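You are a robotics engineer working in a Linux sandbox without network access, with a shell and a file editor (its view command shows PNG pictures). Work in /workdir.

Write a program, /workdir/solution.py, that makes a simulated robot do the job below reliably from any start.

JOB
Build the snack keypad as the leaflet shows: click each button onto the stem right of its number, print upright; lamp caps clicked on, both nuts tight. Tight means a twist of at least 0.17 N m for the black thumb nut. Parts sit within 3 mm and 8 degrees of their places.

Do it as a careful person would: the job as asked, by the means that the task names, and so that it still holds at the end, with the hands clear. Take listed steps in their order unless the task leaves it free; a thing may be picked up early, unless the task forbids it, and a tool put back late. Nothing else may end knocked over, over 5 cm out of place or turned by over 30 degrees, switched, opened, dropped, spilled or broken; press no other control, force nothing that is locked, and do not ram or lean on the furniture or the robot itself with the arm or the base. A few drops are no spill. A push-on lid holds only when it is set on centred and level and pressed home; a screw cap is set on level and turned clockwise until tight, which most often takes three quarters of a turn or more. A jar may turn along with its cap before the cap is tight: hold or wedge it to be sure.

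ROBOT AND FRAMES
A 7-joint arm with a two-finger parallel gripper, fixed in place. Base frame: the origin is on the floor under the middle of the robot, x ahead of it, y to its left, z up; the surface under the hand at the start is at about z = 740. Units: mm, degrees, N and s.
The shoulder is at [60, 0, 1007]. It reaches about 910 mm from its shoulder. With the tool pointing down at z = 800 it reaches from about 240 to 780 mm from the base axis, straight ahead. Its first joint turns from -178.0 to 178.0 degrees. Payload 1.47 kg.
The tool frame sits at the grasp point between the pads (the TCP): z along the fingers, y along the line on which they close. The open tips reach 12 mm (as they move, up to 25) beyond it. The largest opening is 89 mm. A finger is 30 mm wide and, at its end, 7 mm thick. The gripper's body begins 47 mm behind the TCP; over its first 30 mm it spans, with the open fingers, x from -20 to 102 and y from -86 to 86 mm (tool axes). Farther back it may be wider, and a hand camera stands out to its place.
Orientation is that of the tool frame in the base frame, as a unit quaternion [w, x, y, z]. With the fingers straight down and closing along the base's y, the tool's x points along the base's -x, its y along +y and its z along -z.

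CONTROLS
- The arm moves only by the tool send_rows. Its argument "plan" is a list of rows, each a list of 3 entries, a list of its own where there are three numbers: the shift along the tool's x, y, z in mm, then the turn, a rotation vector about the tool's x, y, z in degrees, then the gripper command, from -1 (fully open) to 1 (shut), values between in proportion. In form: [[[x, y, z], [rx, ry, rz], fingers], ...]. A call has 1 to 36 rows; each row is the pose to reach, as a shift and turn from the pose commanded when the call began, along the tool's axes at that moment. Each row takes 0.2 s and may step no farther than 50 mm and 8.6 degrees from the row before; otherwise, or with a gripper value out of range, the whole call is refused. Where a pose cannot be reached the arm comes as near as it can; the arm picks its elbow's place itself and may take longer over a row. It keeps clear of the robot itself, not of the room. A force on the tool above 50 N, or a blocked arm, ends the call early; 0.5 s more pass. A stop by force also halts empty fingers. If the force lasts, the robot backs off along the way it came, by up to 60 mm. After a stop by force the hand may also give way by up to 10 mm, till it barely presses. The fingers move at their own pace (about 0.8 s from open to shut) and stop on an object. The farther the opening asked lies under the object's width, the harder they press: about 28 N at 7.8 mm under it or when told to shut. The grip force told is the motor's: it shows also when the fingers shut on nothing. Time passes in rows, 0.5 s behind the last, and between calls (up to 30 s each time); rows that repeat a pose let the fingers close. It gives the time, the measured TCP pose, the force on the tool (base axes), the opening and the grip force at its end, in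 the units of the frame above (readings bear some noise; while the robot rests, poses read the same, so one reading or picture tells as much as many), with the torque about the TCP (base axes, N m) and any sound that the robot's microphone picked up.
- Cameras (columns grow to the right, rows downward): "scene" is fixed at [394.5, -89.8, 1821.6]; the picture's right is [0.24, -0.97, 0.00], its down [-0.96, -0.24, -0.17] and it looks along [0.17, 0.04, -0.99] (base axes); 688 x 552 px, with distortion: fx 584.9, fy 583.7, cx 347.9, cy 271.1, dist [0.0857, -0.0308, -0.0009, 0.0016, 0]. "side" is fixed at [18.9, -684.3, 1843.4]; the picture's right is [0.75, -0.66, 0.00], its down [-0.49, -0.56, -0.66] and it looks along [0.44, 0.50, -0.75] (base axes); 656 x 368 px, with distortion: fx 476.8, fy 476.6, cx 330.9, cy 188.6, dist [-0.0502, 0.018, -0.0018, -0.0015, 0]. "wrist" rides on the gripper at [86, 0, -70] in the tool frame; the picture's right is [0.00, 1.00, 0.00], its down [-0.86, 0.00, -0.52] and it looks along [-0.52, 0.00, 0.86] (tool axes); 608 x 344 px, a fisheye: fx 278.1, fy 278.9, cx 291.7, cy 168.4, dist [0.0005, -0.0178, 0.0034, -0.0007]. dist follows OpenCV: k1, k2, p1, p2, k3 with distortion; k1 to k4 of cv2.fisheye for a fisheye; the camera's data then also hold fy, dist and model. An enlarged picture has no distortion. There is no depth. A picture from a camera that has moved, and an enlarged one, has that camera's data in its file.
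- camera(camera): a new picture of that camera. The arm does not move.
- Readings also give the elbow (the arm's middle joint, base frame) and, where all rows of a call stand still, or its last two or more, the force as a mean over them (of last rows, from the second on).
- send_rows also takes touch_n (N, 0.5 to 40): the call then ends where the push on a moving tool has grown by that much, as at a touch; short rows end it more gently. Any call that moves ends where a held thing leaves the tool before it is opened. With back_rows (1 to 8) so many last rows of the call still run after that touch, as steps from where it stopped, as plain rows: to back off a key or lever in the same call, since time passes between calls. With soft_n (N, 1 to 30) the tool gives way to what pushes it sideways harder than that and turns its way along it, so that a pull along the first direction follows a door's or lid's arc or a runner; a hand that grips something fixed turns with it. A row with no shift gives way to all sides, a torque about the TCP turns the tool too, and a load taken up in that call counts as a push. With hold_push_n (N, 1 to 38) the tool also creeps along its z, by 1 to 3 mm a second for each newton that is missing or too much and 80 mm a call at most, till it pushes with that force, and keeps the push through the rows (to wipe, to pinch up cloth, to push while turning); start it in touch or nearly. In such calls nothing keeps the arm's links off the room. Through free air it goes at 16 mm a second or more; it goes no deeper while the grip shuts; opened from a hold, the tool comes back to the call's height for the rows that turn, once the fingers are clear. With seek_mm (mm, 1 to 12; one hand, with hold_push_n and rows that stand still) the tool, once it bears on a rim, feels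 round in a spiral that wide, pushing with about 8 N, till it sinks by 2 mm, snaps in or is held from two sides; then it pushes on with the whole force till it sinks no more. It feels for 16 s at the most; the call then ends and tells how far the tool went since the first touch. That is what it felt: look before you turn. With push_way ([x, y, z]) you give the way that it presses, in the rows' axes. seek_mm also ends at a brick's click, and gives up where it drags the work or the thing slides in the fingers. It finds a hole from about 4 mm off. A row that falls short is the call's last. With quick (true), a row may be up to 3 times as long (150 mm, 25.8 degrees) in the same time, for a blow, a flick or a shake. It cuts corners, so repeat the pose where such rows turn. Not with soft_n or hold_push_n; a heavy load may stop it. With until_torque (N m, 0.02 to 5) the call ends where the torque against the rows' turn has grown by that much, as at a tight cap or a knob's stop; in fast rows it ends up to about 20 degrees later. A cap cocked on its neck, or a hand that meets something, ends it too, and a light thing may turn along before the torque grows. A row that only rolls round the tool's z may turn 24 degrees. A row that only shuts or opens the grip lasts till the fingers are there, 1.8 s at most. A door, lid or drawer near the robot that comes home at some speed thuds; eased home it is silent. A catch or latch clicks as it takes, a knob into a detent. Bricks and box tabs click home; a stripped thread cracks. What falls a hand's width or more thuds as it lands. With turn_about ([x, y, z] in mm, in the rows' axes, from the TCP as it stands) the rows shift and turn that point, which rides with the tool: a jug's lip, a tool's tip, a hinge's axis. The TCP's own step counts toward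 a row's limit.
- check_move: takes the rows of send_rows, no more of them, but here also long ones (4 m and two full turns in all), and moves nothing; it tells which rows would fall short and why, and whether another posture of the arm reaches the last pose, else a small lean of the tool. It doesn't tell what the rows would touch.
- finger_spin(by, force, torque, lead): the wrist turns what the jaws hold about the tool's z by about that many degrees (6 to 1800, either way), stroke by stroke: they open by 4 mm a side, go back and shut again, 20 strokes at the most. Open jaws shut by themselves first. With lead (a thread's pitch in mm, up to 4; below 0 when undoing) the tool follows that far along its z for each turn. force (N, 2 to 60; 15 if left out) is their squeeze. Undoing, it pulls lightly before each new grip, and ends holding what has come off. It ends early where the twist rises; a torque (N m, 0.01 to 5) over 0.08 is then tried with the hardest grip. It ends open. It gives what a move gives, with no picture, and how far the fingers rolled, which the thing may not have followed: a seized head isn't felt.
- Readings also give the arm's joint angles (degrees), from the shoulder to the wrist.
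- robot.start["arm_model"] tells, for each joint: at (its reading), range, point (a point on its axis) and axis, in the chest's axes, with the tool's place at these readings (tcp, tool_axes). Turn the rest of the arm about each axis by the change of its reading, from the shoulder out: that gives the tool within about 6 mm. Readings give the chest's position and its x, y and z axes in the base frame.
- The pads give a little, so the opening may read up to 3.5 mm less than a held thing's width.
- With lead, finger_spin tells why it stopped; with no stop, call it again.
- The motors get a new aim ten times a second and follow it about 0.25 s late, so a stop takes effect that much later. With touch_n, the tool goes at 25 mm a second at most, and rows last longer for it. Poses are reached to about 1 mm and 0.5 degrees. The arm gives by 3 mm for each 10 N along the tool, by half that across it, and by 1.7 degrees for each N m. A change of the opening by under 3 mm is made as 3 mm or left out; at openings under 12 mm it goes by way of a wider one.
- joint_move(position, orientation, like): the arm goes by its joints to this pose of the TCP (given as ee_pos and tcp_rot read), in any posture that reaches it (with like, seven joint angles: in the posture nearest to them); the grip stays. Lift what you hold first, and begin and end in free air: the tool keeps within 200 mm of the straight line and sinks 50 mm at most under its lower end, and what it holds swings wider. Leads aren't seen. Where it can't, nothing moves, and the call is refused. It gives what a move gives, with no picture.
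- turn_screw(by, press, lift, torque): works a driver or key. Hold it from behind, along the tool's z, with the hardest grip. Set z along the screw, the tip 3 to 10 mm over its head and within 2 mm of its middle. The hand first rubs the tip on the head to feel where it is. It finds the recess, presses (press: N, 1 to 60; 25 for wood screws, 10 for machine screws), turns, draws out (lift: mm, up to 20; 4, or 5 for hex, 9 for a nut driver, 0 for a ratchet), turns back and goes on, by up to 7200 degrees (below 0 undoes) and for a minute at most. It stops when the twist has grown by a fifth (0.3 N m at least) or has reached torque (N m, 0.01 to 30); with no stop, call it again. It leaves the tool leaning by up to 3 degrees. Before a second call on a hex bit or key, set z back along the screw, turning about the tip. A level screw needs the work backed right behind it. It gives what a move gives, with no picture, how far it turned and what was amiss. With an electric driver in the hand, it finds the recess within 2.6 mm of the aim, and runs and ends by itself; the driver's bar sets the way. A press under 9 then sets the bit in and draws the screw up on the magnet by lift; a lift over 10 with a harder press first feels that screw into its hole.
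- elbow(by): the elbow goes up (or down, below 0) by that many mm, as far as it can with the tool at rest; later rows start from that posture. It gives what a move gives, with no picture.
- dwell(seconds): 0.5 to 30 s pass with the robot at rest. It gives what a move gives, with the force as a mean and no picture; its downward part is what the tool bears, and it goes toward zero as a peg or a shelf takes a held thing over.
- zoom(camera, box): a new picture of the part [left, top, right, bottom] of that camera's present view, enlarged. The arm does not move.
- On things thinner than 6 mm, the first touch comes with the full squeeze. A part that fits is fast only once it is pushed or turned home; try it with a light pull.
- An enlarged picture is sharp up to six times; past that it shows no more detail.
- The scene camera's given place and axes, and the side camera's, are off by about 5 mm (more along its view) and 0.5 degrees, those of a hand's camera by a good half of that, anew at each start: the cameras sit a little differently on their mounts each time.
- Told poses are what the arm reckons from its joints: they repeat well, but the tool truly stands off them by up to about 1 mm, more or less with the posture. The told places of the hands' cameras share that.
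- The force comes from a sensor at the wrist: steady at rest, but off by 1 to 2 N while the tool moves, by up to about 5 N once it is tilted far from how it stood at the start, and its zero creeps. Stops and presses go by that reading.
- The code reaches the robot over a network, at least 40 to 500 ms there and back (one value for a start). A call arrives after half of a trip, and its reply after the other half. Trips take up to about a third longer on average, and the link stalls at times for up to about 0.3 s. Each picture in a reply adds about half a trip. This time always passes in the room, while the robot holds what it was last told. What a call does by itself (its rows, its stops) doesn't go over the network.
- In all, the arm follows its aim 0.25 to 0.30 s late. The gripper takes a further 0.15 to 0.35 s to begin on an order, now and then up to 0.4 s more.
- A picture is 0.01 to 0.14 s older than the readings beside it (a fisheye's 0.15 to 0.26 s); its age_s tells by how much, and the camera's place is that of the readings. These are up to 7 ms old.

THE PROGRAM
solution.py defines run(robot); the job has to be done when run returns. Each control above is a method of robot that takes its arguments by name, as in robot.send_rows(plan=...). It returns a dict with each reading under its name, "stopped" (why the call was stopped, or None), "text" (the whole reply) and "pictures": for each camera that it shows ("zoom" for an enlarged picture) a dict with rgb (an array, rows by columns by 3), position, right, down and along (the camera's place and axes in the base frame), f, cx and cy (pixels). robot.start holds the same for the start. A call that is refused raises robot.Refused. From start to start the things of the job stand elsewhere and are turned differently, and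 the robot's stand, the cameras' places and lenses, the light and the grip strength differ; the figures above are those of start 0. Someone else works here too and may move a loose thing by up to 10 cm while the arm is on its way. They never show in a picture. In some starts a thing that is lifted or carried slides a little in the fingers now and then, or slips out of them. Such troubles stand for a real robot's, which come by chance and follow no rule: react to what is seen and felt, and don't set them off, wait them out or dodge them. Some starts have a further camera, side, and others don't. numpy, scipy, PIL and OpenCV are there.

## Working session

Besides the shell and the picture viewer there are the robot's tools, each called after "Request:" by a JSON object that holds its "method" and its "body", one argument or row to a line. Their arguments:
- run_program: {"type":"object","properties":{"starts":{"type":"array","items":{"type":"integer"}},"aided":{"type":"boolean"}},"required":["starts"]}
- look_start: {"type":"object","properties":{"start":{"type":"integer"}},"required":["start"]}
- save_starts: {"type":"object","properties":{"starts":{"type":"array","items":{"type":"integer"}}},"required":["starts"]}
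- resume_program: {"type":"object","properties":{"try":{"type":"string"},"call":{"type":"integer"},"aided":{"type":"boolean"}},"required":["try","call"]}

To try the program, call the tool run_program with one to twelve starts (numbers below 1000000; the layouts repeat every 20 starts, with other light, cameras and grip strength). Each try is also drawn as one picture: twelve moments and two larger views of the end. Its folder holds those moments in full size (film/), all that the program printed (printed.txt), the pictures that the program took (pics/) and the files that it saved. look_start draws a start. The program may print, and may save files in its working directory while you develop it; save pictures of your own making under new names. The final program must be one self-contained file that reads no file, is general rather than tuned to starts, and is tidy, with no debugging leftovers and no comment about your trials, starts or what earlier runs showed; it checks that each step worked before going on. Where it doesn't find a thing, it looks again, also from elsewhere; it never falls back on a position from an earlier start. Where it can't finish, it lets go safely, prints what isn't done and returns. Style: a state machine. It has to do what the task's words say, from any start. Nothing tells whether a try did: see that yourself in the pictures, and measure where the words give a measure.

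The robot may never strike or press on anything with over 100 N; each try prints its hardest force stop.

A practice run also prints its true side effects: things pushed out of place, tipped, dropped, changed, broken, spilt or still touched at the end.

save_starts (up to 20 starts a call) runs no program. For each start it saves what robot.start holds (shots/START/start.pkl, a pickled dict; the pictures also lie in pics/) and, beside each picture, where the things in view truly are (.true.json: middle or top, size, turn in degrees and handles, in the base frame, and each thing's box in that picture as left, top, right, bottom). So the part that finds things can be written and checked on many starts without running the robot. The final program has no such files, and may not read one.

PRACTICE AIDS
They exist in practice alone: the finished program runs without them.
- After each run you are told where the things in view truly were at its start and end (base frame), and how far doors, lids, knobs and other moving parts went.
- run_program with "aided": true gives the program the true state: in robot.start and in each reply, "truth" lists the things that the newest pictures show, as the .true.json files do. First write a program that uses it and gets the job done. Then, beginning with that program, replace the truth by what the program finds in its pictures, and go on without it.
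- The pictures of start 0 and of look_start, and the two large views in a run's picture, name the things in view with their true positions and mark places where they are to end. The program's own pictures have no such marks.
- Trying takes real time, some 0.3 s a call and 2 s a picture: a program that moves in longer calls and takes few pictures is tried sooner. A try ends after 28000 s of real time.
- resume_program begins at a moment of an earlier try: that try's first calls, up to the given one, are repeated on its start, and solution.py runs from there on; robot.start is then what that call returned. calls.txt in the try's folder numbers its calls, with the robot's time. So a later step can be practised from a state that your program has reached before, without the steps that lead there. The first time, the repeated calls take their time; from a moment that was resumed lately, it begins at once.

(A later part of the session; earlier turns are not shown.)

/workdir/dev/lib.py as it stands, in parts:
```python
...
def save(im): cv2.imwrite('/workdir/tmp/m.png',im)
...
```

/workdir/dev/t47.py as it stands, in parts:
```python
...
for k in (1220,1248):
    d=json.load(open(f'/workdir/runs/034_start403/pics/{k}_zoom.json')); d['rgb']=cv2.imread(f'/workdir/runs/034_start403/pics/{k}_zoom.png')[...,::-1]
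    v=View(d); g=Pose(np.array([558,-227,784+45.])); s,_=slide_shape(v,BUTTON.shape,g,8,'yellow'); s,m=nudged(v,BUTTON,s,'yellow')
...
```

```bash
cd /workdir; ls runs/036_start501/pics/*.png | awk -F/ '{print $NF}' | sed 's/_zoom.png//' | tr '\n' ' ' | tail -c 600; cat src/80_job.py
```

```text
482 487 488 495 501 506 511 512 520 527 532 537 538 545 551 556 560 561 569 575 580 584 585 588 591 592 596 599 600 603 606 607 610 614 615 623 629 634 639 640 646 653 654 658 662 663 670 676 681 686 687 695 701 706 713 714 721 727 732 735 738 742 743 749 750 760 763 768 769 773 777 778 784 791 792 795 799 800 808 821 824 825 828 832 833 842 843 844 845 848 849 850 851 854 857 860 864 867 870 873 876 879 882 885 888 891 892 895 898 903 904 905 906 909 912 913 914 915 918 919 920 921 925 928 931 934 937 940 943 946 949 952 955 958 961 962 965 968 973 974 975 976 979 980 981 982 988 991 994 997 

# ---------------------------------------------------------------- the job

ON_FLOOR = (1.5, 1.5, 0.01, 0.01, 0.01, 3)
PART_LOAD = np.array([[0, 0, 0, 14.0]])
LIGHT_PULL = 6.0
TIGHT, TOP_UP = 0.21, 0.27  # N m: a nut must reach the first; it gets the second if the fingers hold
REFIND_AT = 2
# How often a state may be entered for one step before the job is given up.
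MOST_VISITS, USUAL_MOST_VISITS = {"recover": 9, "search": 9, "plan": 18, "lift_plate": 9}, 100


class Job:
    """The state machine: each state does one step, checks it and gives the next state."""

    def __init__(self, robot):
        self.robot, self.arm = robot, Arm(robot)
        self.bench = self.planner = None
        self.calibrated = False
        self.side = 1 if self.arm.pose.at[1] < 0 else -1
        self.part = self.move = self.held = None
        self.fast = False  # whether the part last taken has clicked on or come tight
        self.faults = []
        self.visits = collections.Counter()

    @property
    def left_to_do(self):
        return STEPS[len(self.bench.fitted):] if self.bench else STEPS

    @property
    def name(self):
        return next(iter(self.left_to_do), "the end")

    @property
    def setbacks(self):
        return self.visits["recover"]

    def run(self):
        state = self.find_board
        while state:
            self.visits[state.__name__] += 1
            if self.visits[state.__name__] > MOST_VISITS.get(state.__name__, USUAL_MOST_VISITS):
                print(f"{self.name}: too many tries to {state.__name__.replace('_', ' ')}")
                state = self.give_up
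            try:
                state = state()
            except (Setback, self.robot.Refused) as trouble:
                print(f"{self.name}: {trouble}")
                state = self.recover

    # ---- helpers

    def park(self):
        """Swings the arm aside, out of the scene camera's way, to the other side each time."""
        self.side = -self.side
        goal = self.arm.joints.aloft(70 * self.side)
        if self.planner:
            self.planner.travel(goal)
        else:
            self.arm.swing(goal, self.arm.joints.posture(goal))

    def table_map(self, camera="scene"):
        self.park()
        views = self.arm.overview() if camera == "scene" else self.arm.sweep()
        return Map(views, (600, 0, TABLE_HEIGHT + 18), 400, 750)

    def go_look(self, point, sight, distance):
        self.planner.travel(self.planner.viewpoint(point, sight, distance))

    def glance(self, point, half=100, lost_colour=None):
        """Notes the loose parts round a point in a wide wrist picture."""
        view, middle = self.arm.look(point, half), (*point[:2], self.bench.height(MAT_TOP + 10))
        view.hide(spheres_at(self.arm.pose, self.arm.load))
        self.bench.note(Map([view], middle, half * 1.3, half * 1.3), lost_colour)

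    def take(self, pose, grasp, width, load, deeper=0.0):
        """Goes down from the hover and closes the fingers on a thing."""
        self.fast = False
        touched = self.arm.line(grasp.shifted(-UP * deeper), step=5, touch_n=4)
        if touched and self.arm.pose.at[2] - grasp.at[2] > 1.5:
            raise Setback("the fingers met something on the way down")
        self.arm.grip(0)
        if abs(self.arm.width - width) > 2:
            raise Setback(f"the fingers closed to {self.arm.width} mm instead of {width} mm")
        self.held = self.arm.pose.inverse() @ pose
        self.held.at[1] = (grasp.inverse() @ pose).at[1]
        self.arm.load = spheres_at(self.held, load)

    @property
    def holding(self):
        return self.held is not None and self.arm.width > 10

    def check_hold(self):
        if not self.holding:
            raise Setback("it slipped out of the fingers")

    def let_go(self, slack):
        """Eases off, opens the fingers a little and rises."""
        self.arm.ease_off()
        self.arm.grip(min(self.arm.width + slack, Arm.WIDEST))
        self.held, self.arm.load = None, np.zeros((0, 4))
        self.arm.lift(HOVER, step=10, rest=3)

    def pull_lightly(self):
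        """Lifts the held thing and tells whether it came; one that resists is let go where it is."""
        arm = self.arm
        pull = LIGHT_PULL + max(arm.reading["contact_force"][2], 0)
        resists = arm.line(arm.pose.shifted(UP * HOVER), step=5, touch_n=pull, soft_n=3)
        self.check_hold()
        if resists:
            self.let_go(RELEASE_SLACK)
        return not resists

    def come_down(self, goal):
        """Goes down to a pose in stages, as each one takes out some of the error of the last."""
        for rise in (7, 3, 0):
            if self.arm.line(goal.shifted(UP * rise), step=5, touch_n=4):
                raise Setback("it met something on the way down")
        self.check_hold()

    def over_release(self):
        """How far the hand is over the pose at which the held thing is home."""
        return self.arm.pose.at[2] - self.move.release.at[2]

    # ---- states: finding the way about

    def find_board(self):
        """Finds the mat and the board: from above, and every third time with the wrist camera."""
        camera = "wrist" if self.setbacks % 3 == REFIND_AT else "scene"
        chart = self.table_map(camera)
        for _ in range(2):  # with the colour cast taken out, more of the mat may show
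            cells = chart.mat_cells()
            if cells is None:
                raise Setback("the mat is not seen")
            self.arm.casts[camera] += chart.balance(cells)
        board = chart.panel("green", BOARD, TABLE_HEIGHT - TABLE_TOP)
        if board is None:
            raise Setback("the board is not seen")
        mat, mat_half = chart.rectangle(cells, board.at[2] + MAT_TOP)
        if 2 * mat_half[1] < 0.95 * MAT_LENGTH and self.setbacks < REFIND_AT:
            raise Setback("the mat is not all in view")
        self.bench = Bench(board, mat, mat_half)
        self.planner = Planner(self.arm, self.bench)
        return self.calibrate

    def calibrate(self):
        """Looks at the board from all round, to find its exact place and how the cameras are off."""
        arm, bench, views = self.arm, self.bench, []
        for heading, tilt, aside in ((90, 0, 0), (0, 0, 70), (0, 20, 0), (0, 45, 0), (0, 0, -70), (-90, 0, 0)):
            rot = hand(bench.board.yaw + heading, tilt)
            self.planner.travel(Pose(bench.board.place(EY * aside) - rot @ (Arm.CAMERA_AT + [-75, 0, 195]), rot))
            views.append(arm.look(bench.board.at, 105))
        mount_error, board, miss = calibrate(views, bench.board)
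        if miss > 2.5:
            raise Setback("the views of the board do not agree")
        arm.mount_error, arm.scene_error = mount_error, board @ bench.board.inverse()
        bench.board, bench.mat = board, arm.scene_error @ bench.mat
        chart = Map(views, board.at + UP * MAT_TOP, 130, 200)
        arm.casts["wrist"] += chart.balance(chart.covered & ~bench.over_panel(chart))
        self.calibrated = True
        return self.search

    def refind_board(self):
        """Measures the board again, with what is fitted on it, in case it was moved."""
        bench, shape = self.bench, board_shape(self.bench.fitted)
        chart = self.table_map()
        board = chart.panel("white" if "plate" in bench.fitted else "green", shape, bench.board.at[2]) or bench.board
        self.go_look(board.at, -UP, 230)
        view = self.arm.look(board.at, 125)
        board, match = fit_shape([view], shape, slide_shape(view, shape, board, 8)[0], ON_FLOOR)
        if match > GOOD_MATCH and np.linalg.norm(board.at - bench.board.at) + abs(board.yaw - bench.board.yaw) > 1.5:
            if self.holding and self.move.fits:
                self.move.release = board @ bench.board.inverse() @ self.move.release
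            bench.board = board
        return self.next_step

    def next_step(self):
        """Goes on with the held thing, but sets it down for a new grip at every third setback; else with the next."""
        if not self.left_to_do:
            return self.finish
        if self.holding and self.name == "plate":
            return self.lay_plate if self.setbacks % 3 else self.put_back_plate
        if self.holding:
            return self.align if self.move.fits and self.setbacks % 3 else self.set_down
        return self.find_plate if self.name == "plate" else self.choose_part

    def search(self):
        """Looks over the whole table: from above, and every third time with the wrist camera."""
        bench, colour = self.bench, COLOURS.get(self.name)
        if self.visits["search"] % 3:
            chart = self.table_map()
            bench.note_large_things(chart)
            bench.note(chart, colour)
            return self.next_step
        bench.false_spots = []
        for x, y in itertools.product((60, -110, -260), (360, 120, -120, -360)):
            place = bench.mat.place((x, y if x != -110 else -y, 0))
            with contextlib.suppress(Setback):
                self.go_look(place, -UP, 260)
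                self.glance(place, 160, colour)
        return self.next_step

    # ---- states: caps, buttons and nuts

    def choose_part(self):
        """What lies on a panel is in the way and comes first, but last if it may be just the board's own green.

        A mere spot beside the mat, where other things lie, is looked at late as well.
        """
        def order(part):
            known = part.kind is not None and (part.kind is not BUTTON or part.label is not None)
            on_panel = part.pose.at[2] > self.bench.height(0)
            doubtful = part.kind is None and self.bench.beside_mat(part.pose.at)
            return (on_panel == (part.colour == "green"), doubtful, not known, part.kind is not None,
                    np.linalg.norm(part.pose.at - self.arm.pose.at))

        self.part = min((part for part in self.bench.parts if part.could_be(self.name)), key=order, default=None)
        if self.part is None:
            return self.search
        return self.plan if self.part.kind else self.examine

    def examine(self):
        """Measures a part from above and from the side, and reads its print."""
        part, bench, arm = self.part, self.bench, self.arm
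        self.go_look(part.pose.at, -UP, 175)
        self.glance(part.pose.at, lost_colour=part.colour if part.pose.at[2] > bench.height(0) else None)
        if part not in bench.parts:
            bench.false_spots.append(part.pose.at)
            return self.look_elsewhere
        views = [arm.look(part.pose.at, 26)]
        kinds = list(dict.fromkeys(KINDS[name] for name in COLOURS if COLOURS[name] == part.colour))
        guesses = rough_poses(views[0], kinds, part.colour, part.pose.at)
        pose = guesses[0][1]
        outward = (pose.at - arm.joints.shoulder) * [1, 1, 0]
        open_side = outward if np.linalg.norm(outward) < 600 else -outward
        for side in (pose.axis, -pose.axis) if pose.lean > 45 else (open_side,):
            self.go_look(pose.at, -unit(level(bearing(side)) + UP * 1.1), 160)
            views.append(arm.look(pose.at, 26))
        kind, label, pose, marks = locate(views, guesses, part.colour, bench.floors_near(pose.at, 14))
        if sum(mark > GOOD_MATCH for mark in marks) < 2:
            bench.parts.remove(part)
            if max(marks) < GOOD_MATCH:
                bench.false_spots.append(part.pose.at)
            return self.look_elsewhere
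        if bench.floors_near(pose.at, 30)[:2] != bench.floors_near(pose.at, -30)[:2]:
            bench.note_mat_edge(views)
        part.kind, part.label, part.pose = kind, label, pose
        return self.choose_part

    def look_elsewhere(self):
        """A place has proved empty, so things may have moved: now and then the whole table is searched anew."""
        return self.search if self.visits["look_elsewhere"] % 6 == 1 else self.choose_part

    def plan(self):
        """Chooses how to take the part; where there is no room, it deals with a neighbour first."""
        part, bench = self.part, self.bench
        self.move = None
        if part.kind is not BUTTON or part.label == self.name:
            bench.drop_panel_spots()
            self.move = self.planner.fitting(part, self.name)
        if self.move:
            return self.pick
        near = bench.parts_near(bench.seat(self.name).at) + bench.parts_near(part.pose.at)
        for bold, self.part in itertools.product((False, True), near):
            if self.part.kind is None:
                return self.examine
            self.move = self.planner.restaging(self.part, bold)
            if self.move:
                return self.pick
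        part.kind = part.label = None
        raise Setback("there is no way to take it")

    def pick(self):
        part, arm = self.part, self.arm
        held = self.move.pick.inverse() @ part.pose
        width = grip_width(part.kind, held)
        arm.grip(width + self.move.slack)
        self.planner.travel(self.move.pick.shifted(UP * HOVER))
        self.glance(part.pose.at, 70)
        seen, match = nudged(arm.look(part.pose.at, 26), part.kind, part.pose, part.colour)
        if match < GOOD_MATCH or np.linalg.norm(seen.at - part.pose.at) > 2.8:
            raise Setback("a part is no longer where it was")
        self.bench.confirm(part)
        part.pose, grasp = seen, seen @ held.inverse()
        if self.bench.space(part).hand_room(grasp, width + self.move.slack) < 0.3:
            return self.choose_part
        self.take(seen, grasp, width, PART_LOAD, deeper=0.8 * (seen.lean > 1))
        self.bench.parts.remove(part)
        if not self.pull_lightly():
            self.move.release = grasp
            return self.verify
        return self.align if self.move.fits else self.set_down

    def set_down(self):
        """Leaves the held part on a free spot."""
        part, arm = self.part, self.arm
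        for _ in range(3):
            release = self.planner.setting_down(part, self.held)
            if release is None:
                break
            self.planner.travel(release.shifted(UP * HOVER))
            self.check_hold()
            place = release.place(self.held.at)
            self.glance(place, 70)
            if self.bench.space().hand_room(release, arm.width + PICK_SLACK) > 5:
                if not arm.line(release.shifted(UP * 3), step=5, touch_n=4):
                    arm.line(release.shifted(-UP * 4), step=1.5, touch_n=1.5)
                self.check_hold()
                self.let_go(PICK_SLACK)
                self.bench.confirm(Part(part.colour, Pose(place)))
                return self.choose_part
        raise Setback("there is no free spot to set it down")

    def align(self):
        """Measures the held part and its stem or stud in one picture, and works out where the hand must go."""
        arm, bench, part, name = self.arm, self.bench, self.part, self.name
        self.planner.travel(self.move.release.shifted(UP * HOVER))
        self.check_hold()
        view = arm.look(arm.pose.place(self.held.at + UP * 10), 33)
        seen = measure_hold(view, part, arm.pose @ self.held)
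        if seen is None:
            self.planner.troubles.append(arm.pose)
            return self.set_down
        self.held = arm.pose.inverse() @ seen
        shift = post_shift(view, STUD if name in STUDS else STEM, bench.post(name))
        if (shift is None or np.linalg.norm(shift) > 2.5) and self.setbacks < REFIND_AT:
            raise Setback("its post is not seen in its place")
        if shift is not None:
            bench.board = bench.board.shifted(shift)
        seat = bench.seat(name)
        rot = seat.rot if part.kind is BUTTON else toward(UP, seen.rot)
        self.move.release = Pose(seat.at, rot) @ self.held.inverse()
        if bench.space(seat=name).hand_room(self.move.release, arm.width + RELEASE_SLACK) < 0.2:
            return self.set_down
        return self.screw if part.kind is NUT else self.click

    def settle_on(self, top, home):
        """Lowers the held thing over posts that reach so far over its seat, and stirs until it is nearly home."""
        self.come_down(self.move.release.shifted(UP * (top + 2)))
        self.arm.line(self.move.release.shifted(-UP * 2), step=2, touch_n=2)
        for rows, stir in ((10, 0), (3, 1), (3, 1.5)):
            if self.over_release() > home:
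                self.arm.press(4, rows, stir)
        self.check_hold()
        if self.over_release() > home:
            raise Setback("it did not go down to its seat")

    def click(self):
        """Sets the part on its stem and presses it home, once a button's print is seen to be upright there."""
        arm, name = self.arm, self.name
        self.settle_on(STEM_TOP - SEATED_FOOT, 2.8)
        if self.part.kind is BUTTON:
            view = arm.look(arm.pose.place(self.held.at), 26)
            label, seen = read_print(view, arm.pose @ self.held, [name], 40)
            if label and abs(wrap(seen.yaw - self.bench.board.yaw)) > 4:
                raise Setback("it has turned in the fingers")
        self.fast = arm.press(14) or arm.press(20)
        self.let_go(RELEASE_SLACK)
        return self.verify

    def press_on_top(self):
        """Presses a part that is on its stem, but has not clicked, with the shut fingertips."""
        arm, seat = self.arm, self.bench.seat(self.name)
        top = hand_over(seat.at, self.move.release.yaw, 180 - self.move.release.lean, 0, 0)
        top = top.shifted(seat.place(UP * self.part.kind.half) - top.place([-12 * (top.lean < 176), 0, TIP]))
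        arm.grip(0)
        arm.line(top.shifted(UP * 10), step=10, touch_n=4)
        arm.line(top.shifted(-UP * 2), step=2, touch_n=3)
        self.fast = arm.press(20) or arm.press(32)
        arm.lift(HOVER - 10, step=10, rest=3)
        arm.grip(2 * self.part.kind.radius + RELEASE_SLACK)
        return self.verify if self.fast else self.take_off

    def screw(self):
        """Sets the nut on its stud and spins it down until the twist has reached TIGHT."""
        arm = self.arm
        self.settle_on(STUD_TOP - PLATE_TOP, 9.5)
        self.held, arm.load = None, np.zeros((0, 4))
        for _ in range(6):
            if not self.fast and self.over_release() > -2:
                self.fast = "torque asked" in arm.spin(800, TIGHT)
        if self.fast:
            arm.spin(10, TOP_UP)
        arm.lift(HOVER, step=10, rest=3)
        return self.verify

    def verify(self):
        """Checks in a picture that the part sits down on its seat, with its print upright."""
        name, kind, colour, seat = self.name, self.part.kind, self.part.colour, self.bench.seat(self.name)
        view = self.arm.look(seat.at, 26)
        seen, _ = slide_shape(view, kind.shape, seat, 9, colour, (UP, self.arm.pose.rot[:, 1] / 6), 0.5)
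        seen, _ = fit_shape([view], kind.shape, seen, (0.4, 0.4, 2, 1, 1, 0.01), colour)
        if agreement(view, kind, seen, colour) < GOOD_MATCH:
            raise Setback("it is not seen on its seat")
        label, seen = read_print(view, seen, [name], 40) if kind is BUTTON else (None, seen)
        right = abs(seen.at[2] - seat.at[2]) < 3.5 and not (label and abs(wrap(seen.yaw - seat.yaw)) > 8)
        if kind is NUT and not (right and self.fast):
            return self.take_off
        if not self.fast:
            return self.press_on_top if right else self.take_off
        if not right:
            self.faults.append(f"{name} (clicked on, but not straight)")
        return self.step_done

    def take_off(self):
        """Takes a part that is not right off its post again, unless it proves to be fast."""
        arm, kind = self.arm, self.part.kind
        self.take(self.bench.seat(self.name), self.move.release, 2 * kind.radius, PART_LOAD)
        unscrewed = kind is not NUT or any("come off" in arm.spin(-900, 2 * TIGHT) for _ in range(5))
        if unscrewed and self.pull_lightly():
            return self.set_down
        if kind is NUT:
            self.held = None
            raise Setback("it does not come off its stud")
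        self.fast = True
        return self.verify

    def step_done(self):
        self.bench.fitted.append(self.name)
        self.part = None
        self.visits.clear()
        self.planner.troubles.clear()
        return self.next_step

    # ---- states: the plate

    def plate_views(self, plate):
        return [self.arm.look(plate.place((10, y, 0)), 65) for y in (60, -60)]

    def find_plate(self):
        """Measures the plate from two sides, at whatever height it lies; on its seat, the step is done."""
        bench, arm, seat = self.bench, self.arm, self.bench.seat("plate")
        if bench.plate is None:
            return self.search
        last, views = bench.plate, []
        for sight, distance in ((-UP, 260), (unit(last.rot[:, 0] * 0.7 - UP), 250)):
            self.go_look(last.at, sight, distance)
            views.append(arm.look(last.at, 170 if distance > 250 else 135))
        heights = [bench.height(z) for z in (MAT_TOP + 5, RAIL_TOP + PLATE_THICK, PLATE_TOP, PLATE_TOP + 13)]
        guesses = [Map(views[:1], (*last.at[:2], z), 200, 200).panel("white", PLATE, z) for z in heights]
        plate = measure_plate(views, [last, *filter(None, guesses)])
        if plate is None:
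            return self.search
        bench.plate = plate
        corners = sheet(Pose(np.zeros(3)), *PLATE_HALF, 75)
        return self.step_done if abs(plate.place(corners) - seat.place(corners)).max() < 4 else self.lift_plate

    def lift_plate(self):
        bench, arm = self.bench, self.arm
        hold = self.planner.plate_hold(bench.plate)
        arm.grip(2 * HANDLE_HALF[1] + 9)
        self.planner.travel((bench.plate @ hold).shifted(UP * HOVER))
        seen = measure_plate(self.plate_views(bench.plate), [bench.plate])
        if seen is None or np.linalg.norm(seen.at - bench.plate.at) > 5:
            raise Setback("it is no longer where it was")
        outline = sheet(Pose(-UP), *PLATE_HALF, 19).reshape(-1, 3)
        self.take(seen, seen @ hold, 2 * HANDLE_HALF[1], np.column_stack([outline, np.full(len(outline), 2)]))
        self.move = Move(seen @ hold, bench.seat("plate") @ hold, True)
        bench.rails = bench.rails or [prism(seen.at, bench.height(RAIL_TOP), PLATE_HALF, yaw=seen.yaw)]
        bench.plate = None
        arm.lift(HOVER + 20, step=5, touch_n=LIGHT_PULL)
        self.check_hold()
        return self.lay_plate

    def lay_plate(self):
        """Measures the plate in the fingers, in which it may have swung, and lowers it over buttons and studs."""
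        arm, seat = self.arm, self.bench.seat("plate")
        self.planner.travel((seat @ self.held.inverse()).shifted(UP * HOVER))
        self.check_hold()
        plate, grip = arm.pose @ self.held, np.array([*HANDLE, HANDLE_TOP / 2])
        swung = [plate @ Pose(grip, turn(EY * angle)) @ Pose(-grip) for angle in range(-21, 7, 3)]
        seen = measure_plate(self.plate_views(plate), swung)
        if seen is None:
            raise Setback("it is not made out in the fingers")
        self.held = arm.pose.inverse() @ seen
        self.move.release = seat @ self.held.inverse()
        arm.move(self.move.release.shifted(UP * HOVER))
        self.settle_on(STUD_TOP - PLATE_TOP + PLATE_THICK, 2)
        self.let_go(4)
        self.bench.plate = seat
        return self.find_plate

    def put_back_plate(self):
        self.planner.travel(self.move.pick.shifted(UP * HOVER))
        self.arm.line(self.move.pick.shifted(-UP * 3), step=3, touch_n=4)
        self.let_go(6)
        return self.search

    # ---- states: trouble and the end

    def recover(self):
        """Gets the hand clear and takes the step up again from what is then seen."""
        if not self.calibrated:
            return self.find_board
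        self.planner.troubles.append(self.arm.pose)
        if not self.holding:
            self.let_go(6)
            if self.part not in self.bench.parts:
                return self.search
            if self.part.kind is None:
                self.bench.parts.remove(self.part)
            self.part.kind = self.part.label = None
        elif not self.pull_lightly():
            return self.search if self.name == "plate" else self.verify
        return self.refind_board if self.setbacks % 3 == REFIND_AT else self.next_step

    def give_up(self):
        """Lowers what the hand holds until it rests, lets go and says what is left."""
        with contextlib.suppress(Setback, self.robot.Refused):
            if self.holding:
                self.arm.line(self.arm.pose.shifted(UP * (TABLE_HEIGHT - self.arm.pose.at[2])), step=10, touch_n=3)
            self.let_go(8)
        print("Not done:", ", ".join(self.faults + self.left_to_do))
        return None

    def finish(self):
        self.arm.line(self.planner.raised(self.arm.pose, 100))
        print("Not done: " + ", ".join(self.faults) if self.faults else "The keypad is built.")
        return None


def run(robot):
    Job(robot).run()
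```

```bash
cd /workdir; cat src/10_head.py src/20_shapes.py src/25_kit.py src/65_plan.py
```

```text
"""Builds the snack keypad: lamp caps and buttons, then the face plate, then both thumb nuts.

Units are mm, degrees and N. The hand's orientation is written as a heading (the way its camera
side faces) and a tilt about the line on which the fingers close (above 0 lifts the camera side).
"""
import collections
import contextlib
import functools
import itertools
from dataclasses import dataclass, field

import cv2
import numpy as np
from scipy import ndimage
from scipy.optimize import least_squares
from scipy.spatial.transform import Rotation

EX, EY, UP = np.eye(3)


# ---------------------------------------------------------------- geometry

def unit(v):
    return v / np.maximum(np.linalg.norm(v, axis=-1, keepdims=True), 1e-9)


def wrap(angle):
    return (angle + 180) % 360 - 180


def turn(vector):
    """The rotation matrix of a rotation vector in degrees."""
    return cv2.Rodrigues(np.radians(np.asarray(vector, float)))[0]


def turn_vector(rot):
    return Rotation.from_matrix(rot).as_rotvec(degrees=True)


def bearing(v):
    return float(np.degrees(np.arctan2(v[1], v[0])))


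def angle_between(a, b):
    return float(np.degrees(np.arccos(np.clip(unit(a) @ unit(b), -1, 1))))


def level(heading):
    return turn(UP * heading) @ EX


def hand(heading, tilt=0.0):
    return turn(UP * heading) @ np.diag([1.0, -1.0, -1.0]) @ turn(EY * tilt)


@dataclass
class Pose:
    at: np.ndarray
    rot: np.ndarray = field(default_factory=lambda: np.eye(3))

    def place(self, points):
        return np.asarray(points, float) @ self.rot.T + self.at

    def local(self, points):
        return (np.asarray(points, float) - self.at) @ self.rot

    def __matmul__(self, other):
        return Pose(self.place(other.at), self.rot @ other.rot)

    def inverse(self):
        return Pose(-self.at @ self.rot, self.rot.T)

    def shifted(self, by):
        return Pose(self.at + by, self.rot)

    @property
    def axis(self):
        return self.rot[:, 2]

    @property
    def lean(self):
        return angle_between(self.axis, UP)

    @property
    def yaw(self):
        return bearing(self.rot[:, 0])


# ---------------------------------------------------------------- shapes

class Shape:
    """Points on the edges of a solid, each with its tangent and the normals of its two faces."""

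    def __init__(self, *edge_lists):
        rows = [np.broadcast_arrays(*[np.atleast_2d(np.asarray(v, float)) for v in edge])
                for edges in edge_lists for edge in edges]
        self.points, self.tangents, self.face_a, self.face_b, crease = map(np.vstack, zip(*rows))
        self.crease = crease[:, 0] > 0

    def edges_seen(self, pose, eye):
        """The edge points that face the eye, the way out across each, and which are outline."""
        sight = pose.local(eye) - self.points
        a, b = (np.sum(face * sight, axis=1) > 0 for face in (self.face_a, self.face_b))
        seen = (a != b) | (a & self.crease)
        across = unit(np.cross(self.tangents[seen], sight[seen]))
        outward = np.sum(across * (self.face_a + self.face_b)[seen], axis=1, keepdims=True) >= 0
        return pose.place(self.points[seen]), np.where(outward, across, -across) @ pose.rot.T, (a != b)[seen]


def lathe(profile, centre=(0, 0, 0), count=60):
    """The edges of a solid of revolution from its (radius, height, is a crease) corners."""
    def spokes(offset):
        angles = (np.arange(count) + offset) * 2 * np.pi / count
        return np.column_stack([np.cos(angles), np.sin(angles), np.zeros(count)])

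    out, before, after = spokes(0), spokes(-0.5), spokes(0.5)
    corners = np.array(profile, float)[:, :2]
    slopes = unit(np.diff(corners, axis=0))
    edges = []
    for k, ((r, z), (dr, dz)) in enumerate(zip(corners, slopes)):
        if k:
            below = slopes[k - 1]
            edges.append((centre + out * r + UP * z, np.cross(UP, out), out * below[1] - UP * below[0],
                          out * dz - UP * dr, profile[k][2]))
        if dz:
            length = np.linalg.norm(corners[k + 1] - corners[k])
            steps = max(1, round(length))
            for s in (np.arange(steps) + 0.5) * length / steps:
                edges.append((centre + out * (r + s * dr) + UP * (z + s * dz), out * dr + UP * dz,
                              before * dz - UP * dr, after * dz - UP * dr, False))
    return edges


def block(low, high, spacing=1.0):
    """The edges of a box."""
    edges = []
    for along in range(3):
        i, j = (along + 1) % 3, (along + 2) % 3
        for si, sj in itertools.product((0, 1), repeat=2):
            run = np.arange(low[along] + spacing / 2, high[along], spacing)
            points = np.zeros((len(run), 3))
            points[:, along], points[:, i], points[:, j] = run, (low, high)[si][i], (low, high)[sj][j]
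            axes = np.eye(3)
            edges.append((points, axes[along], axes[i] * (2 * si - 1), axes[j] * (2 * sj - 1), False))
    return edges


# ---------------------------------------------------------------- the kit
# Places are in the frame of the circuit board's top face: x toward its top row, y to the left.

NUMBERS = [str(n) for n in range(1, 13)]
SEATS = {"red cap": (55, 66), "green cap": (55, 36), "C": (55, -57),
         **{name: (20 - 36 * (k // 4), 57 - 38 * (k % 4)) for k, name in enumerate(NUMBERS)}}
STUDS = {"left nut": (-8, 101), "right nut": (-8, -101)}
BASE_TOP, STEM_TOP, WALL_TOP, STUD_TOP = 3.0, 10.0, 8.0, 24.0
SEATED_FOOT, PLATE_TOP = 2.7, 10.5
STEPS = [*SEATS, "plate", *STUDS]


def stem_edges(x=0.0, y=0.0, count=32):
    """A stem on its square base."""
    profile = [(0, BASE_TOP, 0), (3.2, BASE_TOP, 0), (3.2, 8.8, 1), (2, STEM_TOP, 1), (0, STEM_TOP, 0)]
    return block((x - 6, y - 6, 0), (x + 6, y + 6, BASE_TOP)) + lathe(profile, (x, y, 0), count)


STEM = Shape(stem_edges())
STUD = Shape(lathe([(3, PLATE_TOP + 1, 0), (3, 22.4, 0), (2, STUD_TOP, 1), (0, STUD_TOP, 0)], count=32))


@dataclass(eq=False)
class Kind:
    """A round part. Its frame lies at its middle, z toward its top and x toward the top of its print."""
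    name: str
    radius: float
    half: float      # half its height
    straight: float  # its side is straight up to here
    lifts: tuple     # how far over its foot the fingertips may end when it is fitted
    shape: Shape

    def height(self, axis):
        """How far it reaches over and under its middle when its axis points some way."""
        return self.half * abs(axis[2]) + self.radius * np.hypot(*axis[:2])


BUTTON = Kind("button", 11, 9.5, 8, (8,),
              Shape(lathe([(0, -9.5, 0), (4.8, -9.5, 1), (11, -9.5, 1), (11, 8, 1), (9.45, 9.7, 1), (0, 9.7, 0)])))
CAP = Kind("cap", 7.5, 9.75, 5.25, (5.5, 7.5),
           Shape(lathe([(0, -9.75, 0), (4.8, -9.75, 1), (7, -9.75, 1), (7.5, -9.25, 0), (7.5, 5.25, 0), (6, 8.25, 0),
                        (3, 9.75, 0), (0, 9.75, 0)], count=48)))
NUT = Kind("nut", 11.8, 8.6, 8, (4,),
           Shape(lathe([(0, -8.5, 0), (4.4, -8.5, 1), (11.8, -8.5, 1), (11.8, 8.2, 1), (10.4, 9, 0), (0, 9, 0)])))

COLOURS = {"red cap": "red", "green cap": "green", "C": "red", "left nut": "black", "right nut": "black",
           **{name: ("blue", "white", "yellow")[k // 4] for k, name in enumerate(NUMBERS)}}
KINDS = {name: CAP if "cap" in name else NUT if "nut" in name else BUTTON for name in COLOURS}


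def board_shape(fitted=()):
    """The stems of the board, and the tops of the parts that already cover some of them."""
    def top_edges(kind, x, y):
        side, top = SEATED_FOOT + kind.half + kind.straight, SEATED_FOOT + 2 * kind.half
        profile = [(kind.radius, side - 4, 0), (kind.radius, side, 0), (kind.radius - top + side, top, 1), (0, top, 0)]
        return lathe(profile, (x, y, 0), 32)

    return Shape(*[top_edges(KINDS[name], *seat) if name in fitted else stem_edges(*seat, count=16)
                   for name, seat in SEATS.items()])


BOARD = board_shape()

# The plate's frame is the board's, raised to the plate's top face.
PLATE_HALF, PLATE_THICK = (75, 115), 3.0
HANDLE, HANDLE_HALF, HANDLE_TOP = (55, -8), (9, 26), 17.0
RAIL_TOP, MAT_TOP, TABLE_TOP = -10.0, -24.0, -32.0
TABLE_HEIGHT = 740.0
MAT_LENGTH, MAT_TONES = 880.0, (-0.3, 0.02)


def hole_edges(x, y, radius):
    return lathe([(radius + 1, -PLATE_THICK, 0), (radius, -PLATE_THICK, 0), (radius, 0, 0), (radius + 1, 0, 0)],
                 (x, y, 0), count=round(3 * radius))


PLATE = Shape(block((-PLATE_HALF[0], -PLATE_HALF[1], -PLATE_THICK), (*PLATE_HALF, 0), spacing=3),
              *[hole_edges(*seat, KINDS[name].radius + 1) for name, seat in SEATS.items()],
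              *[hole_edges(*stud, 4) for stud in STUDS.values()])


# ---------------------------------------------------------------- planning

HOVER = 45.0
PICK_SLACK, RELEASE_SLACK = 9.0, 5.0
LEAST_ROOM = 1.3


def hand_over(middle, heading, tilt, along, low):
    """The pose with the lowest finger corner at a height and a point so far along the pads' width."""
    rot = hand(heading, tilt)
    corner = rot @ [-PAD_HALF * np.sign(tilt), 0, TIP]
    depth = (middle[2] - along * rot[2, 0] + corner[2] - low) / rot[2, 2]
    return Pose(middle - rot @ [along, 0, depth], rot)


def bite(kind, held, reach=0.0):
    """How many mm of a held part's straight side or top face lie well between the pads, given some more reach."""
    if abs(held.axis[1]) > 0.7:
        face = kind.radius - kind.half + kind.straight
        x, _, z = (held.at + np.outer(np.arange(-face, face + 1), UP)).T
    else:
        x, _, z = held.place(np.outer(np.arange(-kind.half, kind.straight), UP)).T
    return float(np.sum(ramp(np.minimum(PAD_HALF - abs(x), TIP + reach - z), 1, 4)))


def grip_width(kind, held):
    return 2 * (kind.half if abs(held.axis[1]) > 0.7 else kind.radius)


def setting_tilt(kind, held, least):
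    """The tilt at which a held part is best set down, whether it then stands, and the merit of that.

    least is how far the fingers must then be over the floor.
    """
    tilts = np.arange(-24, 63, 2)
    ups = np.column_stack([np.sin(np.radians(tilts)), 0 * tilts, -np.cos(np.radians(tilts))])
    steep = np.clip(ups @ held.axis, -1, 1)
    lean = np.degrees(np.arccos(steep))
    corners = ups @ (np.array([[-PAD_HALF, 0, TIP], [PAD_HALF, 0, TIP]]) - held.at).T
    clear = kind.half * abs(steep) + kind.radius * np.sqrt(1 - steep ** 2) + corners.min(axis=1)
    merit = np.select([clear < least, lean < 25, abs(lean - 90) < 25, lean > 170],
                      [-np.inf, 20 - lean / 7, -abs(lean - 90) / 7, -20], -np.inf) - 2 * np.maximum(2.4 - clear, 0)
    best = np.argmax(merit - abs(tilts) / 50)
    return tilts[best], lean[best] < 25, merit[best]


@dataclass
class Move:
    """Where the hand takes a part and where it lets go of it: on its seat, or on a free spot."""
    pick: Pose
    release: Pose
    fits: bool
    slack: float = PICK_SLACK  # how much wider than the part the fingers come down


class Planner:
    def __init__(self, arm, bench):
        self.arm, self.joints, self.bench = arm, arm.joints, bench
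        self.troubles = []  # hand poses at which something went wrong in this step

    def reaches(self, pose, space, rises=(0, HOVER)):
        for rise in rises:
            joints = self.joints.posture(pose.shifted(UP * rise))
            if joints is None or space.room(self.joints.links(joints), 10) < 10:
                return False
        return True

    def twist(self, pose):
        """How far the wrist is turned from its middle."""
        return abs(wrap(pose.yaw - self.joints.azimuth(pose.at)))

    def drawback(self, pose):
        """What speaks against a pose: a twisted wrist, and trouble with the hand turned that way at that place."""
        alike = [np.linalg.norm((pose.at - other.at)[:2]) < 30 and angle_between(pose.rot[:, 0], other.rot[:, 0]) < 25
                 for other in self.troubles]
        return self.twist(pose) / 150 + 1.5 * sum(alike)

    def fitting(self, part, name):
        """The best move that takes a standing part to its seat, or None. The hand tilts to reach a far seat."""
        if part.pose.lean > 1:
            return None
        kind, width = part.kind, 2 * part.kind.radius

        def rated(poses, space, opening):
            rooms = [space.hand_room(pose, width, opening) for pose in poses]
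            return [(min(room, 4) - self.drawback(pose) if room > LEAST_ROOM and self.reaches(pose, space)
                     else -np.inf, pose) for room, pose in zip(rooms, poses)]

        moves, seat = [], self.bench.seat(name)
        outward, tilt = self.joints.azimuth(seat.at), 0
        while kind is not NUT and tilt < 20 and self.joints.posture(
                hand_over(seat.at + level(outward) * 6, outward, tilt, 0, seat.at[2] + HOVER)) is None:
            tilt += 10
        for lift in kind.lifts:
            holds = [hand_over(np.zeros(3), heading, tilt, -0.4 * tilt, lift - kind.half)
                     for heading in range(0, 360, 6)]
            picks = rated([part.pose @ hold for hold in holds], self.bench.space(part), width + PICK_SLACK)
            releases = rated([seat @ hold for hold in holds], self.bench.space(part, name), width + RELEASE_SLACK)
            pairs = zip(picks, releases) if kind is BUTTON else itertools.product(picks, releases)
            moves += [(a + b - lift, Move(pick, release, True)) for (a, pick), (b, release) in pairs]
        merit, move = max(moves, key=lambda m: m[0])
        return move if merit > -np.inf else None

    def grasps(self, part):
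        """Hand poses that would close on a part, by its sides or, where it lies, by its ends."""
        middle, steep = part.pose.at, abs(part.pose.axis[2])
        bottom = middle[2] - part.kind.height(part.pose.axis)
        if steep > 0.97:
            ways = range(0, 360, 15), (0, -8, 14, 24, 34, 44), (0, -5, -10), bottom + np.r_[4, 8, 12]
        else:
            headings = bearing(part.pose.axis) + np.arange(0, 360, 180 if steep > 0.15 else 90)
            ways = (headings, (-26, -14, -8, 0, 14, 26, 34, 44), (-11, -10, -8, -5, 0, 5, 10),
                    bottom + np.r_[1.3, 3, 5, 7, 9.5, 11.5])
        return [hand_over(middle, *way) for way in itertools.product(*ways)]

    def restaging(self, part, bold=False):
        """The best move that brings a part to a free spot, standing if that can be done; or None.

        A bold move makes do with less room and a shallower grip.
        """
        space, kind, options = self.bench.space(part), part.kind, []
        slack, least_room, reach = (RELEASE_SLACK, 0.4, 4) if bold else (PICK_SLACK, LEAST_ROOM, 0)
        for pick in self.grasps(part):
            held = pick.inverse() @ part.pose
            hold, width = bite(kind, held, reach), grip_width(kind, held)
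            _, stands, merit = setting_tilt(kind, held, 1.15)
            if hold > 3.5 and merit > -np.inf and (stands or part.pose.lean > 1):
                room = space.hand_room(pick, width, width + slack)
                if room > least_room:
                    ease = min(room, 4) + min(bite(kind, held), 9) / 2 + pick.lean / 40 - self.drawback(pick)
                    options.append((ease if bold else ease + merit, pick, held))
        for _, pick, held in sorted(options, key=lambda o: -o[0]):
            release = self.reaches(pick, space) and self.has_way(pick) and self.setting_down(part, held)
            if release:
                return Move(pick, release, False, slack)
        return None

    def can_stand_up(self, spot, axis, space):
        """Whether the hand could take a part that lies on a spot from its top end, to set it upright."""
        pick = hand_over(spot + unit(spot * [1, 1, 0]) * 15, bearing(axis), -14, -11, spot[2])
        return self.twist(pick) < 110 and self.reaches(pick, space)

    def setting_down(self, part, held):
        """The pose at which the hand can leave a held part on a free spot, or None."""
        space, width = self.bench.space(part), grip_width(part.kind, held)
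        tilt, stands, _ = setting_tilt(part.kind, held, -4)
        for spot in self.bench.free_spots(part)[:60]:
            azimuth = self.joints.azimuth(spot)
            if not self.reaches(hand_over(spot, azimuth, 0, 0, spot[2]), space):
                continue
            for side in (70, -70, 100, -100, 35, -35) if tilt > 45 else (0, 45, -45, 90, -90, 135, -135):
                rot = hand(azimuth + side, tilt)
                axis = rot @ held.axis
                release = Pose(spot + UP * part.kind.height(axis) - rot @ held.at, rot)
                lowest = spheres_at(release, hand_spheres(round(width)))[:, 2].min()
                release = release.shifted(UP * max(spot[2] + 1.1 - lowest, 0))
                if ((stands or self.can_stand_up(spot, axis, space))
                        and space.hand_room(release, width, width + PICK_SLACK) > 12
                        and self.reaches(release, space) and self.has_way(release)):
                    return release
        return None

    def plate_hold(self, plate):
        """The hand's pose on the plate's handle, in the plate's frame; tilted more to reach a far plate."""
        for tilt in (20, 25, 30, 35, 40):
            rot = hand(0, tilt)
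            corner = rot @ [-PAD_HALF, 0, tip_reach(2 * HANDLE_HALF[1])]
            hold = Pose(np.array([HANDLE[0] - HANDLE_HALF[0] - 1, HANDLE[1], 4.5]) - corner, rot)
            if self.reaches((plate @ hold).shifted(EX * 5), self.bench.space(), (0, HOVER + 20)):
                return hold
        raise Setback("its handle is out of reach")

    def viewpoint(self, target, sight, distance):
        """A pose from which the wrist camera sees a target, as nearly along a line of sight as can be."""
        space, options = self.bench.space(), []
        for heading, tilt in itertools.product(range(0, 360, 15), range(-20, 61, 10)):
            rot = hand(heading, tilt)
            x, y, z = sight @ rot
            pitch, yaw = np.clip(np.arctan2(-x, z), 0.2, 0.42), np.clip(np.arcsin(y), -0.35, 0.35)
            ray = rot @ [-np.sin(pitch) * np.cos(yaw), np.sin(yaw), np.cos(pitch) * np.cos(yaw)]
            pose = Pose(target - ray * distance - rot @ Arm.CAMERA_AT, rot)
            options.append((angle_between(ray, sight) + 12 * abs(yaw) + abs(tilt - 15) / 10 + self.twist(pose) / 25
                            + abs(wrap(heading - self.arm.pose.yaw)) / 30, pose))
        for _, pose in sorted(options, key=lambda o: o[0]):
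            if (space.room(spheres_at(pose, self.arm.body()), 30) > 20 and self.reaches(pose, space, [0])
                    and self.has_way(pose, 0)):
                return pose
        raise Setback("the wrist camera cannot be brought over the place")

    def raised(self, pose, rise):
        """A pose higher up and, for a great rise, drawn in toward the robot."""
        out = (pose.at - self.joints.shoulder) * [1, 1, 0]
        inward = np.clip(rise - 60, 0, max(0, np.linalg.norm(out) - 380))
        return pose.shifted(UP * rise - unit(out) * inward)

    def swing_is_clear(self, start, end):
        space, body = self.bench.space(), self.arm.body()
        return all(space.room(np.vstack([spheres_at(self.joints.forward(joints)[0], body),
                                         self.joints.links(joints)]), 30) > 18
                   for joints in np.linspace(start, end, 16))

    def way_to(self, goal, start, highest=200):
        """The lowest pose over a goal to which the arm can swing from a posture, and its joints there; or None."""
        for rise in (0, 30, 60, 120, 200):
            over = self.raised(goal, rise)
            joints = self.joints.posture(over) if rise <= highest else None
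            if joints is not None and self.swing_is_clear(start, joints):
                return over, joints
        return None

    def has_way(self, goal, rise=HOVER):
        """Whether the hand can come over a pose from high up."""
        high = self.joints.aloft(self.joints.azimuth(goal.at))
        return self.way_to(goal.shifted(UP * rise), self.joints.posture(high)) is not None

    def travel(self, goal, detour=True):
        """Takes the hand up, across and down to a pose, clear of everything; if need be by way of a high one."""
        high = self.joints.aloft(self.joints.azimuth(goal.at))
        for leave, highest in ((0, 30), (30, 60), (40, 120), (120, 200)):
            if leave and self.arm.pose.at[2] < high.at[2] - 20:
                self.arm.move(self.raised(self.arm.pose, leave))
            way = self.way_to(goal, self.arm.angles, highest)
            if way:
                self.arm.swing(*way)
                if way[0].at[2] > goal.at[2]:
                    self.arm.move(goal, rest=3)
                return
        if not detour:
            raise Setback("there is no clear way for the hand")
        self.travel(high, False)
        self.travel(goal, False)
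```

```bash
cd /workdir; python3 - <<'E'
from PIL import Image, ImageDraw
import os
names=[777,778,784,791,792,795,799,800,808,821,824,825,828,832,833,842,843,844,845,848,849,850,851,854]
W=320
im=Image.new('RGB',(W*6,240*4))
for k,n in enumerate(names):
    p=Image.open(f'runs/036_start501/pics/{n}_zoom.png').convert('RGB'); p.thumbnail((W,240))
    ImageDraw.Draw(p).text((3,3),str(n),fill=(255,0,255))
    im.paste(p,(W*(k%6),240*(k//6)))
im.save('/tmp/m.png')
E
cat src/50_bench.py
```

```text
# ---------------------------------------------------------------- what is in the way

PAD_HALF = 15.0
TIP = 25.3  # how far the fingertips reach beyond the TCP when they hold a part


def tip_reach(opening):
    return float(np.interp(opening, (22, 36, 64, 89), (TIP, 24.5, 20.5, 12)))


@functools.lru_cache
def hand_spheres(opening):
    """The hand as rows of x, y, z and radius in the tool's frame."""
    tip, inner = tip_reach(opening), opening / 2
    knuckles = [(0, y, z, 15) for y, z in np.linspace((inner + 8, tip - 42), (max(54, inner + 33), -38), 4)]
    half = np.array([
        *itertools.product(np.linspace(-PAD_HALF, PAD_HALF, 7), (inner, inner + 7), tip - np.r_[0, 6, 12, 20, 30], [0]),
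        *itertools.product((-9, -3, 3, 9), [inner + 14], tip - np.r_[12, 20, 28], [0]),
        *knuckles,
        *itertools.product((-22, 0, 22), (12, 38), (-62, -88), [22]),
        *itertools.product((55, 84), [18], [-88], [20]),
        (104, 22, -88, 14), (98, 22, -74, 9), (-46, 18, -104, 24),
        (0, 0, -135, 52), (0, 0, -190, 55), (0, 0, -250, 62)])
    return np.vstack([half, half * [1, -1, 1, 1]])


def spheres_at(pose, spheres):
    return np.column_stack([pose.place(spheres[:, :3]), spheres[:, 3]])


def prism(middle, top, half=(0, 0), radius=0.0, yaw=0.0):
    """An upright solid with a rounded rectangle for its outline."""
    return [middle[0], middle[1], top, half[0], half[1], radius, np.radians(yaw)]


def gap(spheres, prisms):
    """The least distance between spheres and prisms; below 0 where they overlap."""
    if not len(prisms):
        return np.inf
    x, y, top, half_x, half_y, radius, yaw = np.array(prisms).T
    dx, dy, above = spheres[:, :1] - x, spheres[:, 1:2] - y, spheres[:, 2:3] - top
    u, v = abs(dx * np.cos(yaw) + dy * np.sin(yaw)) - half_x, abs(dy * np.cos(yaw) - dx * np.sin(yaw)) - half_y
    aside = np.hypot(np.maximum(u, 0), np.maximum(v, 0)) + np.minimum(np.maximum(u, v), 0) - radius
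    apart = np.where((aside > 0) & (above > 0), np.hypot(aside, above), np.maximum(aside, above))
    return float(np.min(apart - spheres[:, 3:]))


class Space:
    """The floors and things round the hand, and the leaflet that leans back behind the mat."""

    def __init__(self, floors, things, leaflet_foot):
        self.floors, self.things, self.leaflet_foot = np.array(floors), np.array(things), leaflet_foot

    def room(self, spheres, over_floor=1.0):
        """How far spheres stay from all things; below 0 if they come too near a floor."""
        if gap(spheres, self.floors) < over_floor:
            return -1.0
        leaflet = self.leaflet_foot.local(spheres[:, :3]) @ unit(np.array([-1, 0, 0.36])) - spheres[:, 3]
        return min(gap(spheres, self.things), leaflet.min())

    def hand_room(self, pose, *openings):
        return min(self.room(spheres_at(pose, hand_spheres(round(opening)))) for opening in openings)


@dataclass(eq=False)
class Part:
    """A loose part. Its kind and a button's label are known once it was seen from close by."""
    colour: str
    pose: Pose
    kind: Kind = None
    label: str = None

    def outline(self):
        if self.kind is None:
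            return prism(self.pose.at, self.pose.at[2] + 14, radius=16)
        steep, radius = abs(self.pose.axis[2]), self.kind.radius
        half = self.kind.half * np.hypot(*self.pose.axis[:2]), radius * (1 - steep)
        return prism(self.pose.at, self.pose.at[2] + self.kind.height(self.pose.axis), half, radius * steep,
                     bearing(self.pose.axis))

    def could_be(self, name):
        return self.colour == COLOURS[name] and self.kind in (None, KINDS[name]) and self.label in (None, name)


class Bench:
    """What is known of the places of all things."""

    def __init__(self, board, mat, mat_half):
        self.board, self.mat, self.mat_half = board, mat, mat_half
        self.plate = None
        self.parts, self.fitted, self.clutter, self.rails, self.false_spots = [], [], [], [], []

    def height(self, over_board):
        return self.board.at[2] + over_board

    def post(self, name):
        """The pose of the foot of a part's stem or stud."""
        return self.board @ Pose(np.array([*{**SEATS, **STUDS}[name], 0.0]))

    def seat(self, name):
        """The pose of a part once it is fitted."""
        if name == "plate":
            return self.board @ Pose(UP * PLATE_TOP)
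        return self.post(name).shifted(UP * ((PLATE_TOP if name in STUDS else SEATED_FOOT) + KINDS[name].half))

    def floors(self):
        panels = [prism(p.at, p.at[2], PLATE_HALF, yaw=p.yaw) for p in (self.board, self.plate) if p]
        return [prism(self.mat.at, self.height(TABLE_TOP), radius=1e4),
                prism(self.mat.at, self.height(MAT_TOP), self.mat_half, 1.0, self.mat.yaw), *panels]

    def floors_near(self, point, within=0.0):
        """The heights of the floors under a point or that close beside it, lowest first."""
        return sorted(floor[2] for floor in self.floors() if gap(np.array([[*point[:2], 0, 0]]), [floor]) < within)

    def space(self, without=None, seat=None):
        """What is in the hand's way, but for the part that it handles and the seat that it is for."""
        def on_board(x, y, top, half=(0, 0), radius=0.0):
            return prism(self.board.place((x, y, 0)), self.height(top), half, radius, self.board.yaw)

        things = [part.outline() for part in self.parts if part is not without] + self.clutter + self.rails
        for side in (-1, 1):
            things += [on_board(side * 74, 0, WALL_TOP, (3, 117)), on_board(0, side * 114, WALL_TOP, (77, 3))]
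        for name, (x, y) in {**SEATS, **STUDS}.items():
            if name in self.fitted:
                things.append(Part(COLOURS[name], self.seat(name), KINDS[name]).outline())
            elif name != seat:
                things.append(on_board(x, y, STUD_TOP if name in STUDS else STEM_TOP, radius=6))
        if self.plate and seat != "plate":
            handle = self.plate.place((*HANDLE, HANDLE_TOP))
            things.append(prism(handle, handle[2], HANDLE_HALF, yaw=self.plate.yaw))
        return Space(self.floors(), things, self.mat @ Pose(EX * (self.mat_half[0] + 10)))

    def free_spots(self, part):
        """Level places well away from all other things, nearest to the part and the board first."""
        space = self.space(without=part)
        grid = sheet(self.mat @ Pose(EX * -70), self.mat_half[0] + 20, self.mat_half[1] - 60, 20).reshape(-1, 3)
        spots = [np.array([*point[:2], self.floors_near(point)[-1]]) for point in grid
                 if self.floors_near(point, 45) == self.floors_near(point, -45)
                 and gap(np.array([[*point[:2], 0, 0]]), space.things) > 55]
        return sorted((spot for spot in spots if spot[2] < self.height(MAT_TOP + 1)),
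                      key=lambda spot: np.linalg.norm(spot - part.pose.at) + np.linalg.norm(spot - self.board.at))

    def over_panel(self, chart, with_plate=True):
        """Which cells of a map show the board or the loose plate."""
        over = np.zeros(chart.covered.shape, bool)
        for panel in filter(None, (self.board, with_plate and self.plate)):
            for z in (panel.at[2] + WALL_TOP, self.height(MAT_TOP)):
                over |= np.all(abs(panel.local(chart.views[0].at_height(chart.points, z))[..., :2])
                               < np.add(PLATE_HALF, 2), axis=-1)
        return over

    def on_table(self, points):
        x, y, _ = np.moveaxis(self.mat.local(points), -1, 0)
        return (x < self.mat_half[0] + 5) & (x > -self.mat_half[0] - 235) & (abs(y + 25) < self.mat_half[1] + 85)

    def beside_mat(self, point):
        return abs(self.mat.local(point)[1]) > self.mat_half[1]

    def note(self, chart, lost_colour=None):
        """Brings the loose parts up to date with a map; the panels are searched only for a lost colour."""
        def middle(point):
            return chart.views[0].at_height(point, self.floors_near(point)[-1] + 10)

        def beside(point, others, distance):
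            return any(np.linalg.norm((point - other)[:2]) < distance for other in others)

        table = self.on_table(chart.points)
        spots = chart.spots(table & ~self.over_panel(chart), set(COLOURS.values()))
        if lost_colour:
            spots += chart.spots(table & self.over_panel(chart, lost_colour != "white"), [lost_colour])
        taken = [self.seat(name).at for name in self.fitted] + self.false_spots
        spots = [(colour, middle(point)) for colour, point in spots if not beside(middle(point), taken, 12)
                 and gap(np.array([[*point[:2], 0, 0]]), self.clutter) > 0]
        for part in list(self.parts):
            same = [s for s in spots if s[0] == part.colour and beside(s[1], [part.pose.at], 9 if part.kind else 16)]
            spots = [s for s in spots if not any(s is other for other in same)]
            if same and part.kind is None:
                part.pose = Pose(same[0][1])
            elif not same and chart.shows_around(part.pose.at) and part.pose.at[2] < self.height(0):
                self.parts.remove(part)
        known = [part.pose.at for part in self.parts]
        self.parts += [Part(colour, Pose(point)) for colour, point in spots if not beside(point, known, 17)]

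    def confirm(self, part):
        """Keeps a part that is known to be there, in place of whatever a map made of it."""
        self.parts = [other for other in self.parts if np.linalg.norm(other.pose.at - part.pose.at) > 15] + [part]
        self.false_spots = [spot for spot in self.false_spots if np.linalg.norm(spot - part.pose.at) > 30]

    def drop_panel_spots(self):
        """Forgets the spots on the panels that might have been a lost part, once that is found."""
        self.parts = [part for part in self.parts if part.kind or part.pose.at[2] < self.height(0)]

    def parts_near(self, point):
        """The loose parts that may be in the hand's way at a point, nearest first."""
        ranked = sorted(self.parts, key=lambda part: np.linalg.norm(part.pose.at - point))
        return [part for part in ranked if np.linalg.norm(part.pose.at - point) < 50]

    def note_large_things(self, chart):
        """Finds the plate, while it is loose, and anything else that is big, in a map of the whole table."""
        if "plate" not in self.fitted:
            height = self.height(RAIL_TOP + PLATE_THICK)
            self.plate = chart.panel("white", PLATE, height, self.on_table(chart.points)) or self.plate
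        near_mat = np.all(abs(self.mat.local(chart.points)[..., :2]) < self.mat_half + [0, 250], axis=-1)
        boxes = [chart.rectangle(cells, self.height(MAT_TOP))
                 for cells in chart.clutter(near_mat & ~self.over_panel(chart))]
        self.clutter = [prism(pose.at, self.height(TABLE_TOP + 70), half, 5, pose.yaw) for pose, half in boxes]

    def note_mat_edge(self, views):
        edges = Shape(block((*-self.mat_half, TABLE_TOP - MAT_TOP), (*self.mat_half, 0), spacing=1.5))
        self.mat, _ = fit_shape(views, edges, self.mat, (3, 3, 0.01, 0.01, 0.01, 0.01), reaches=(2, 1, 0.5))
```

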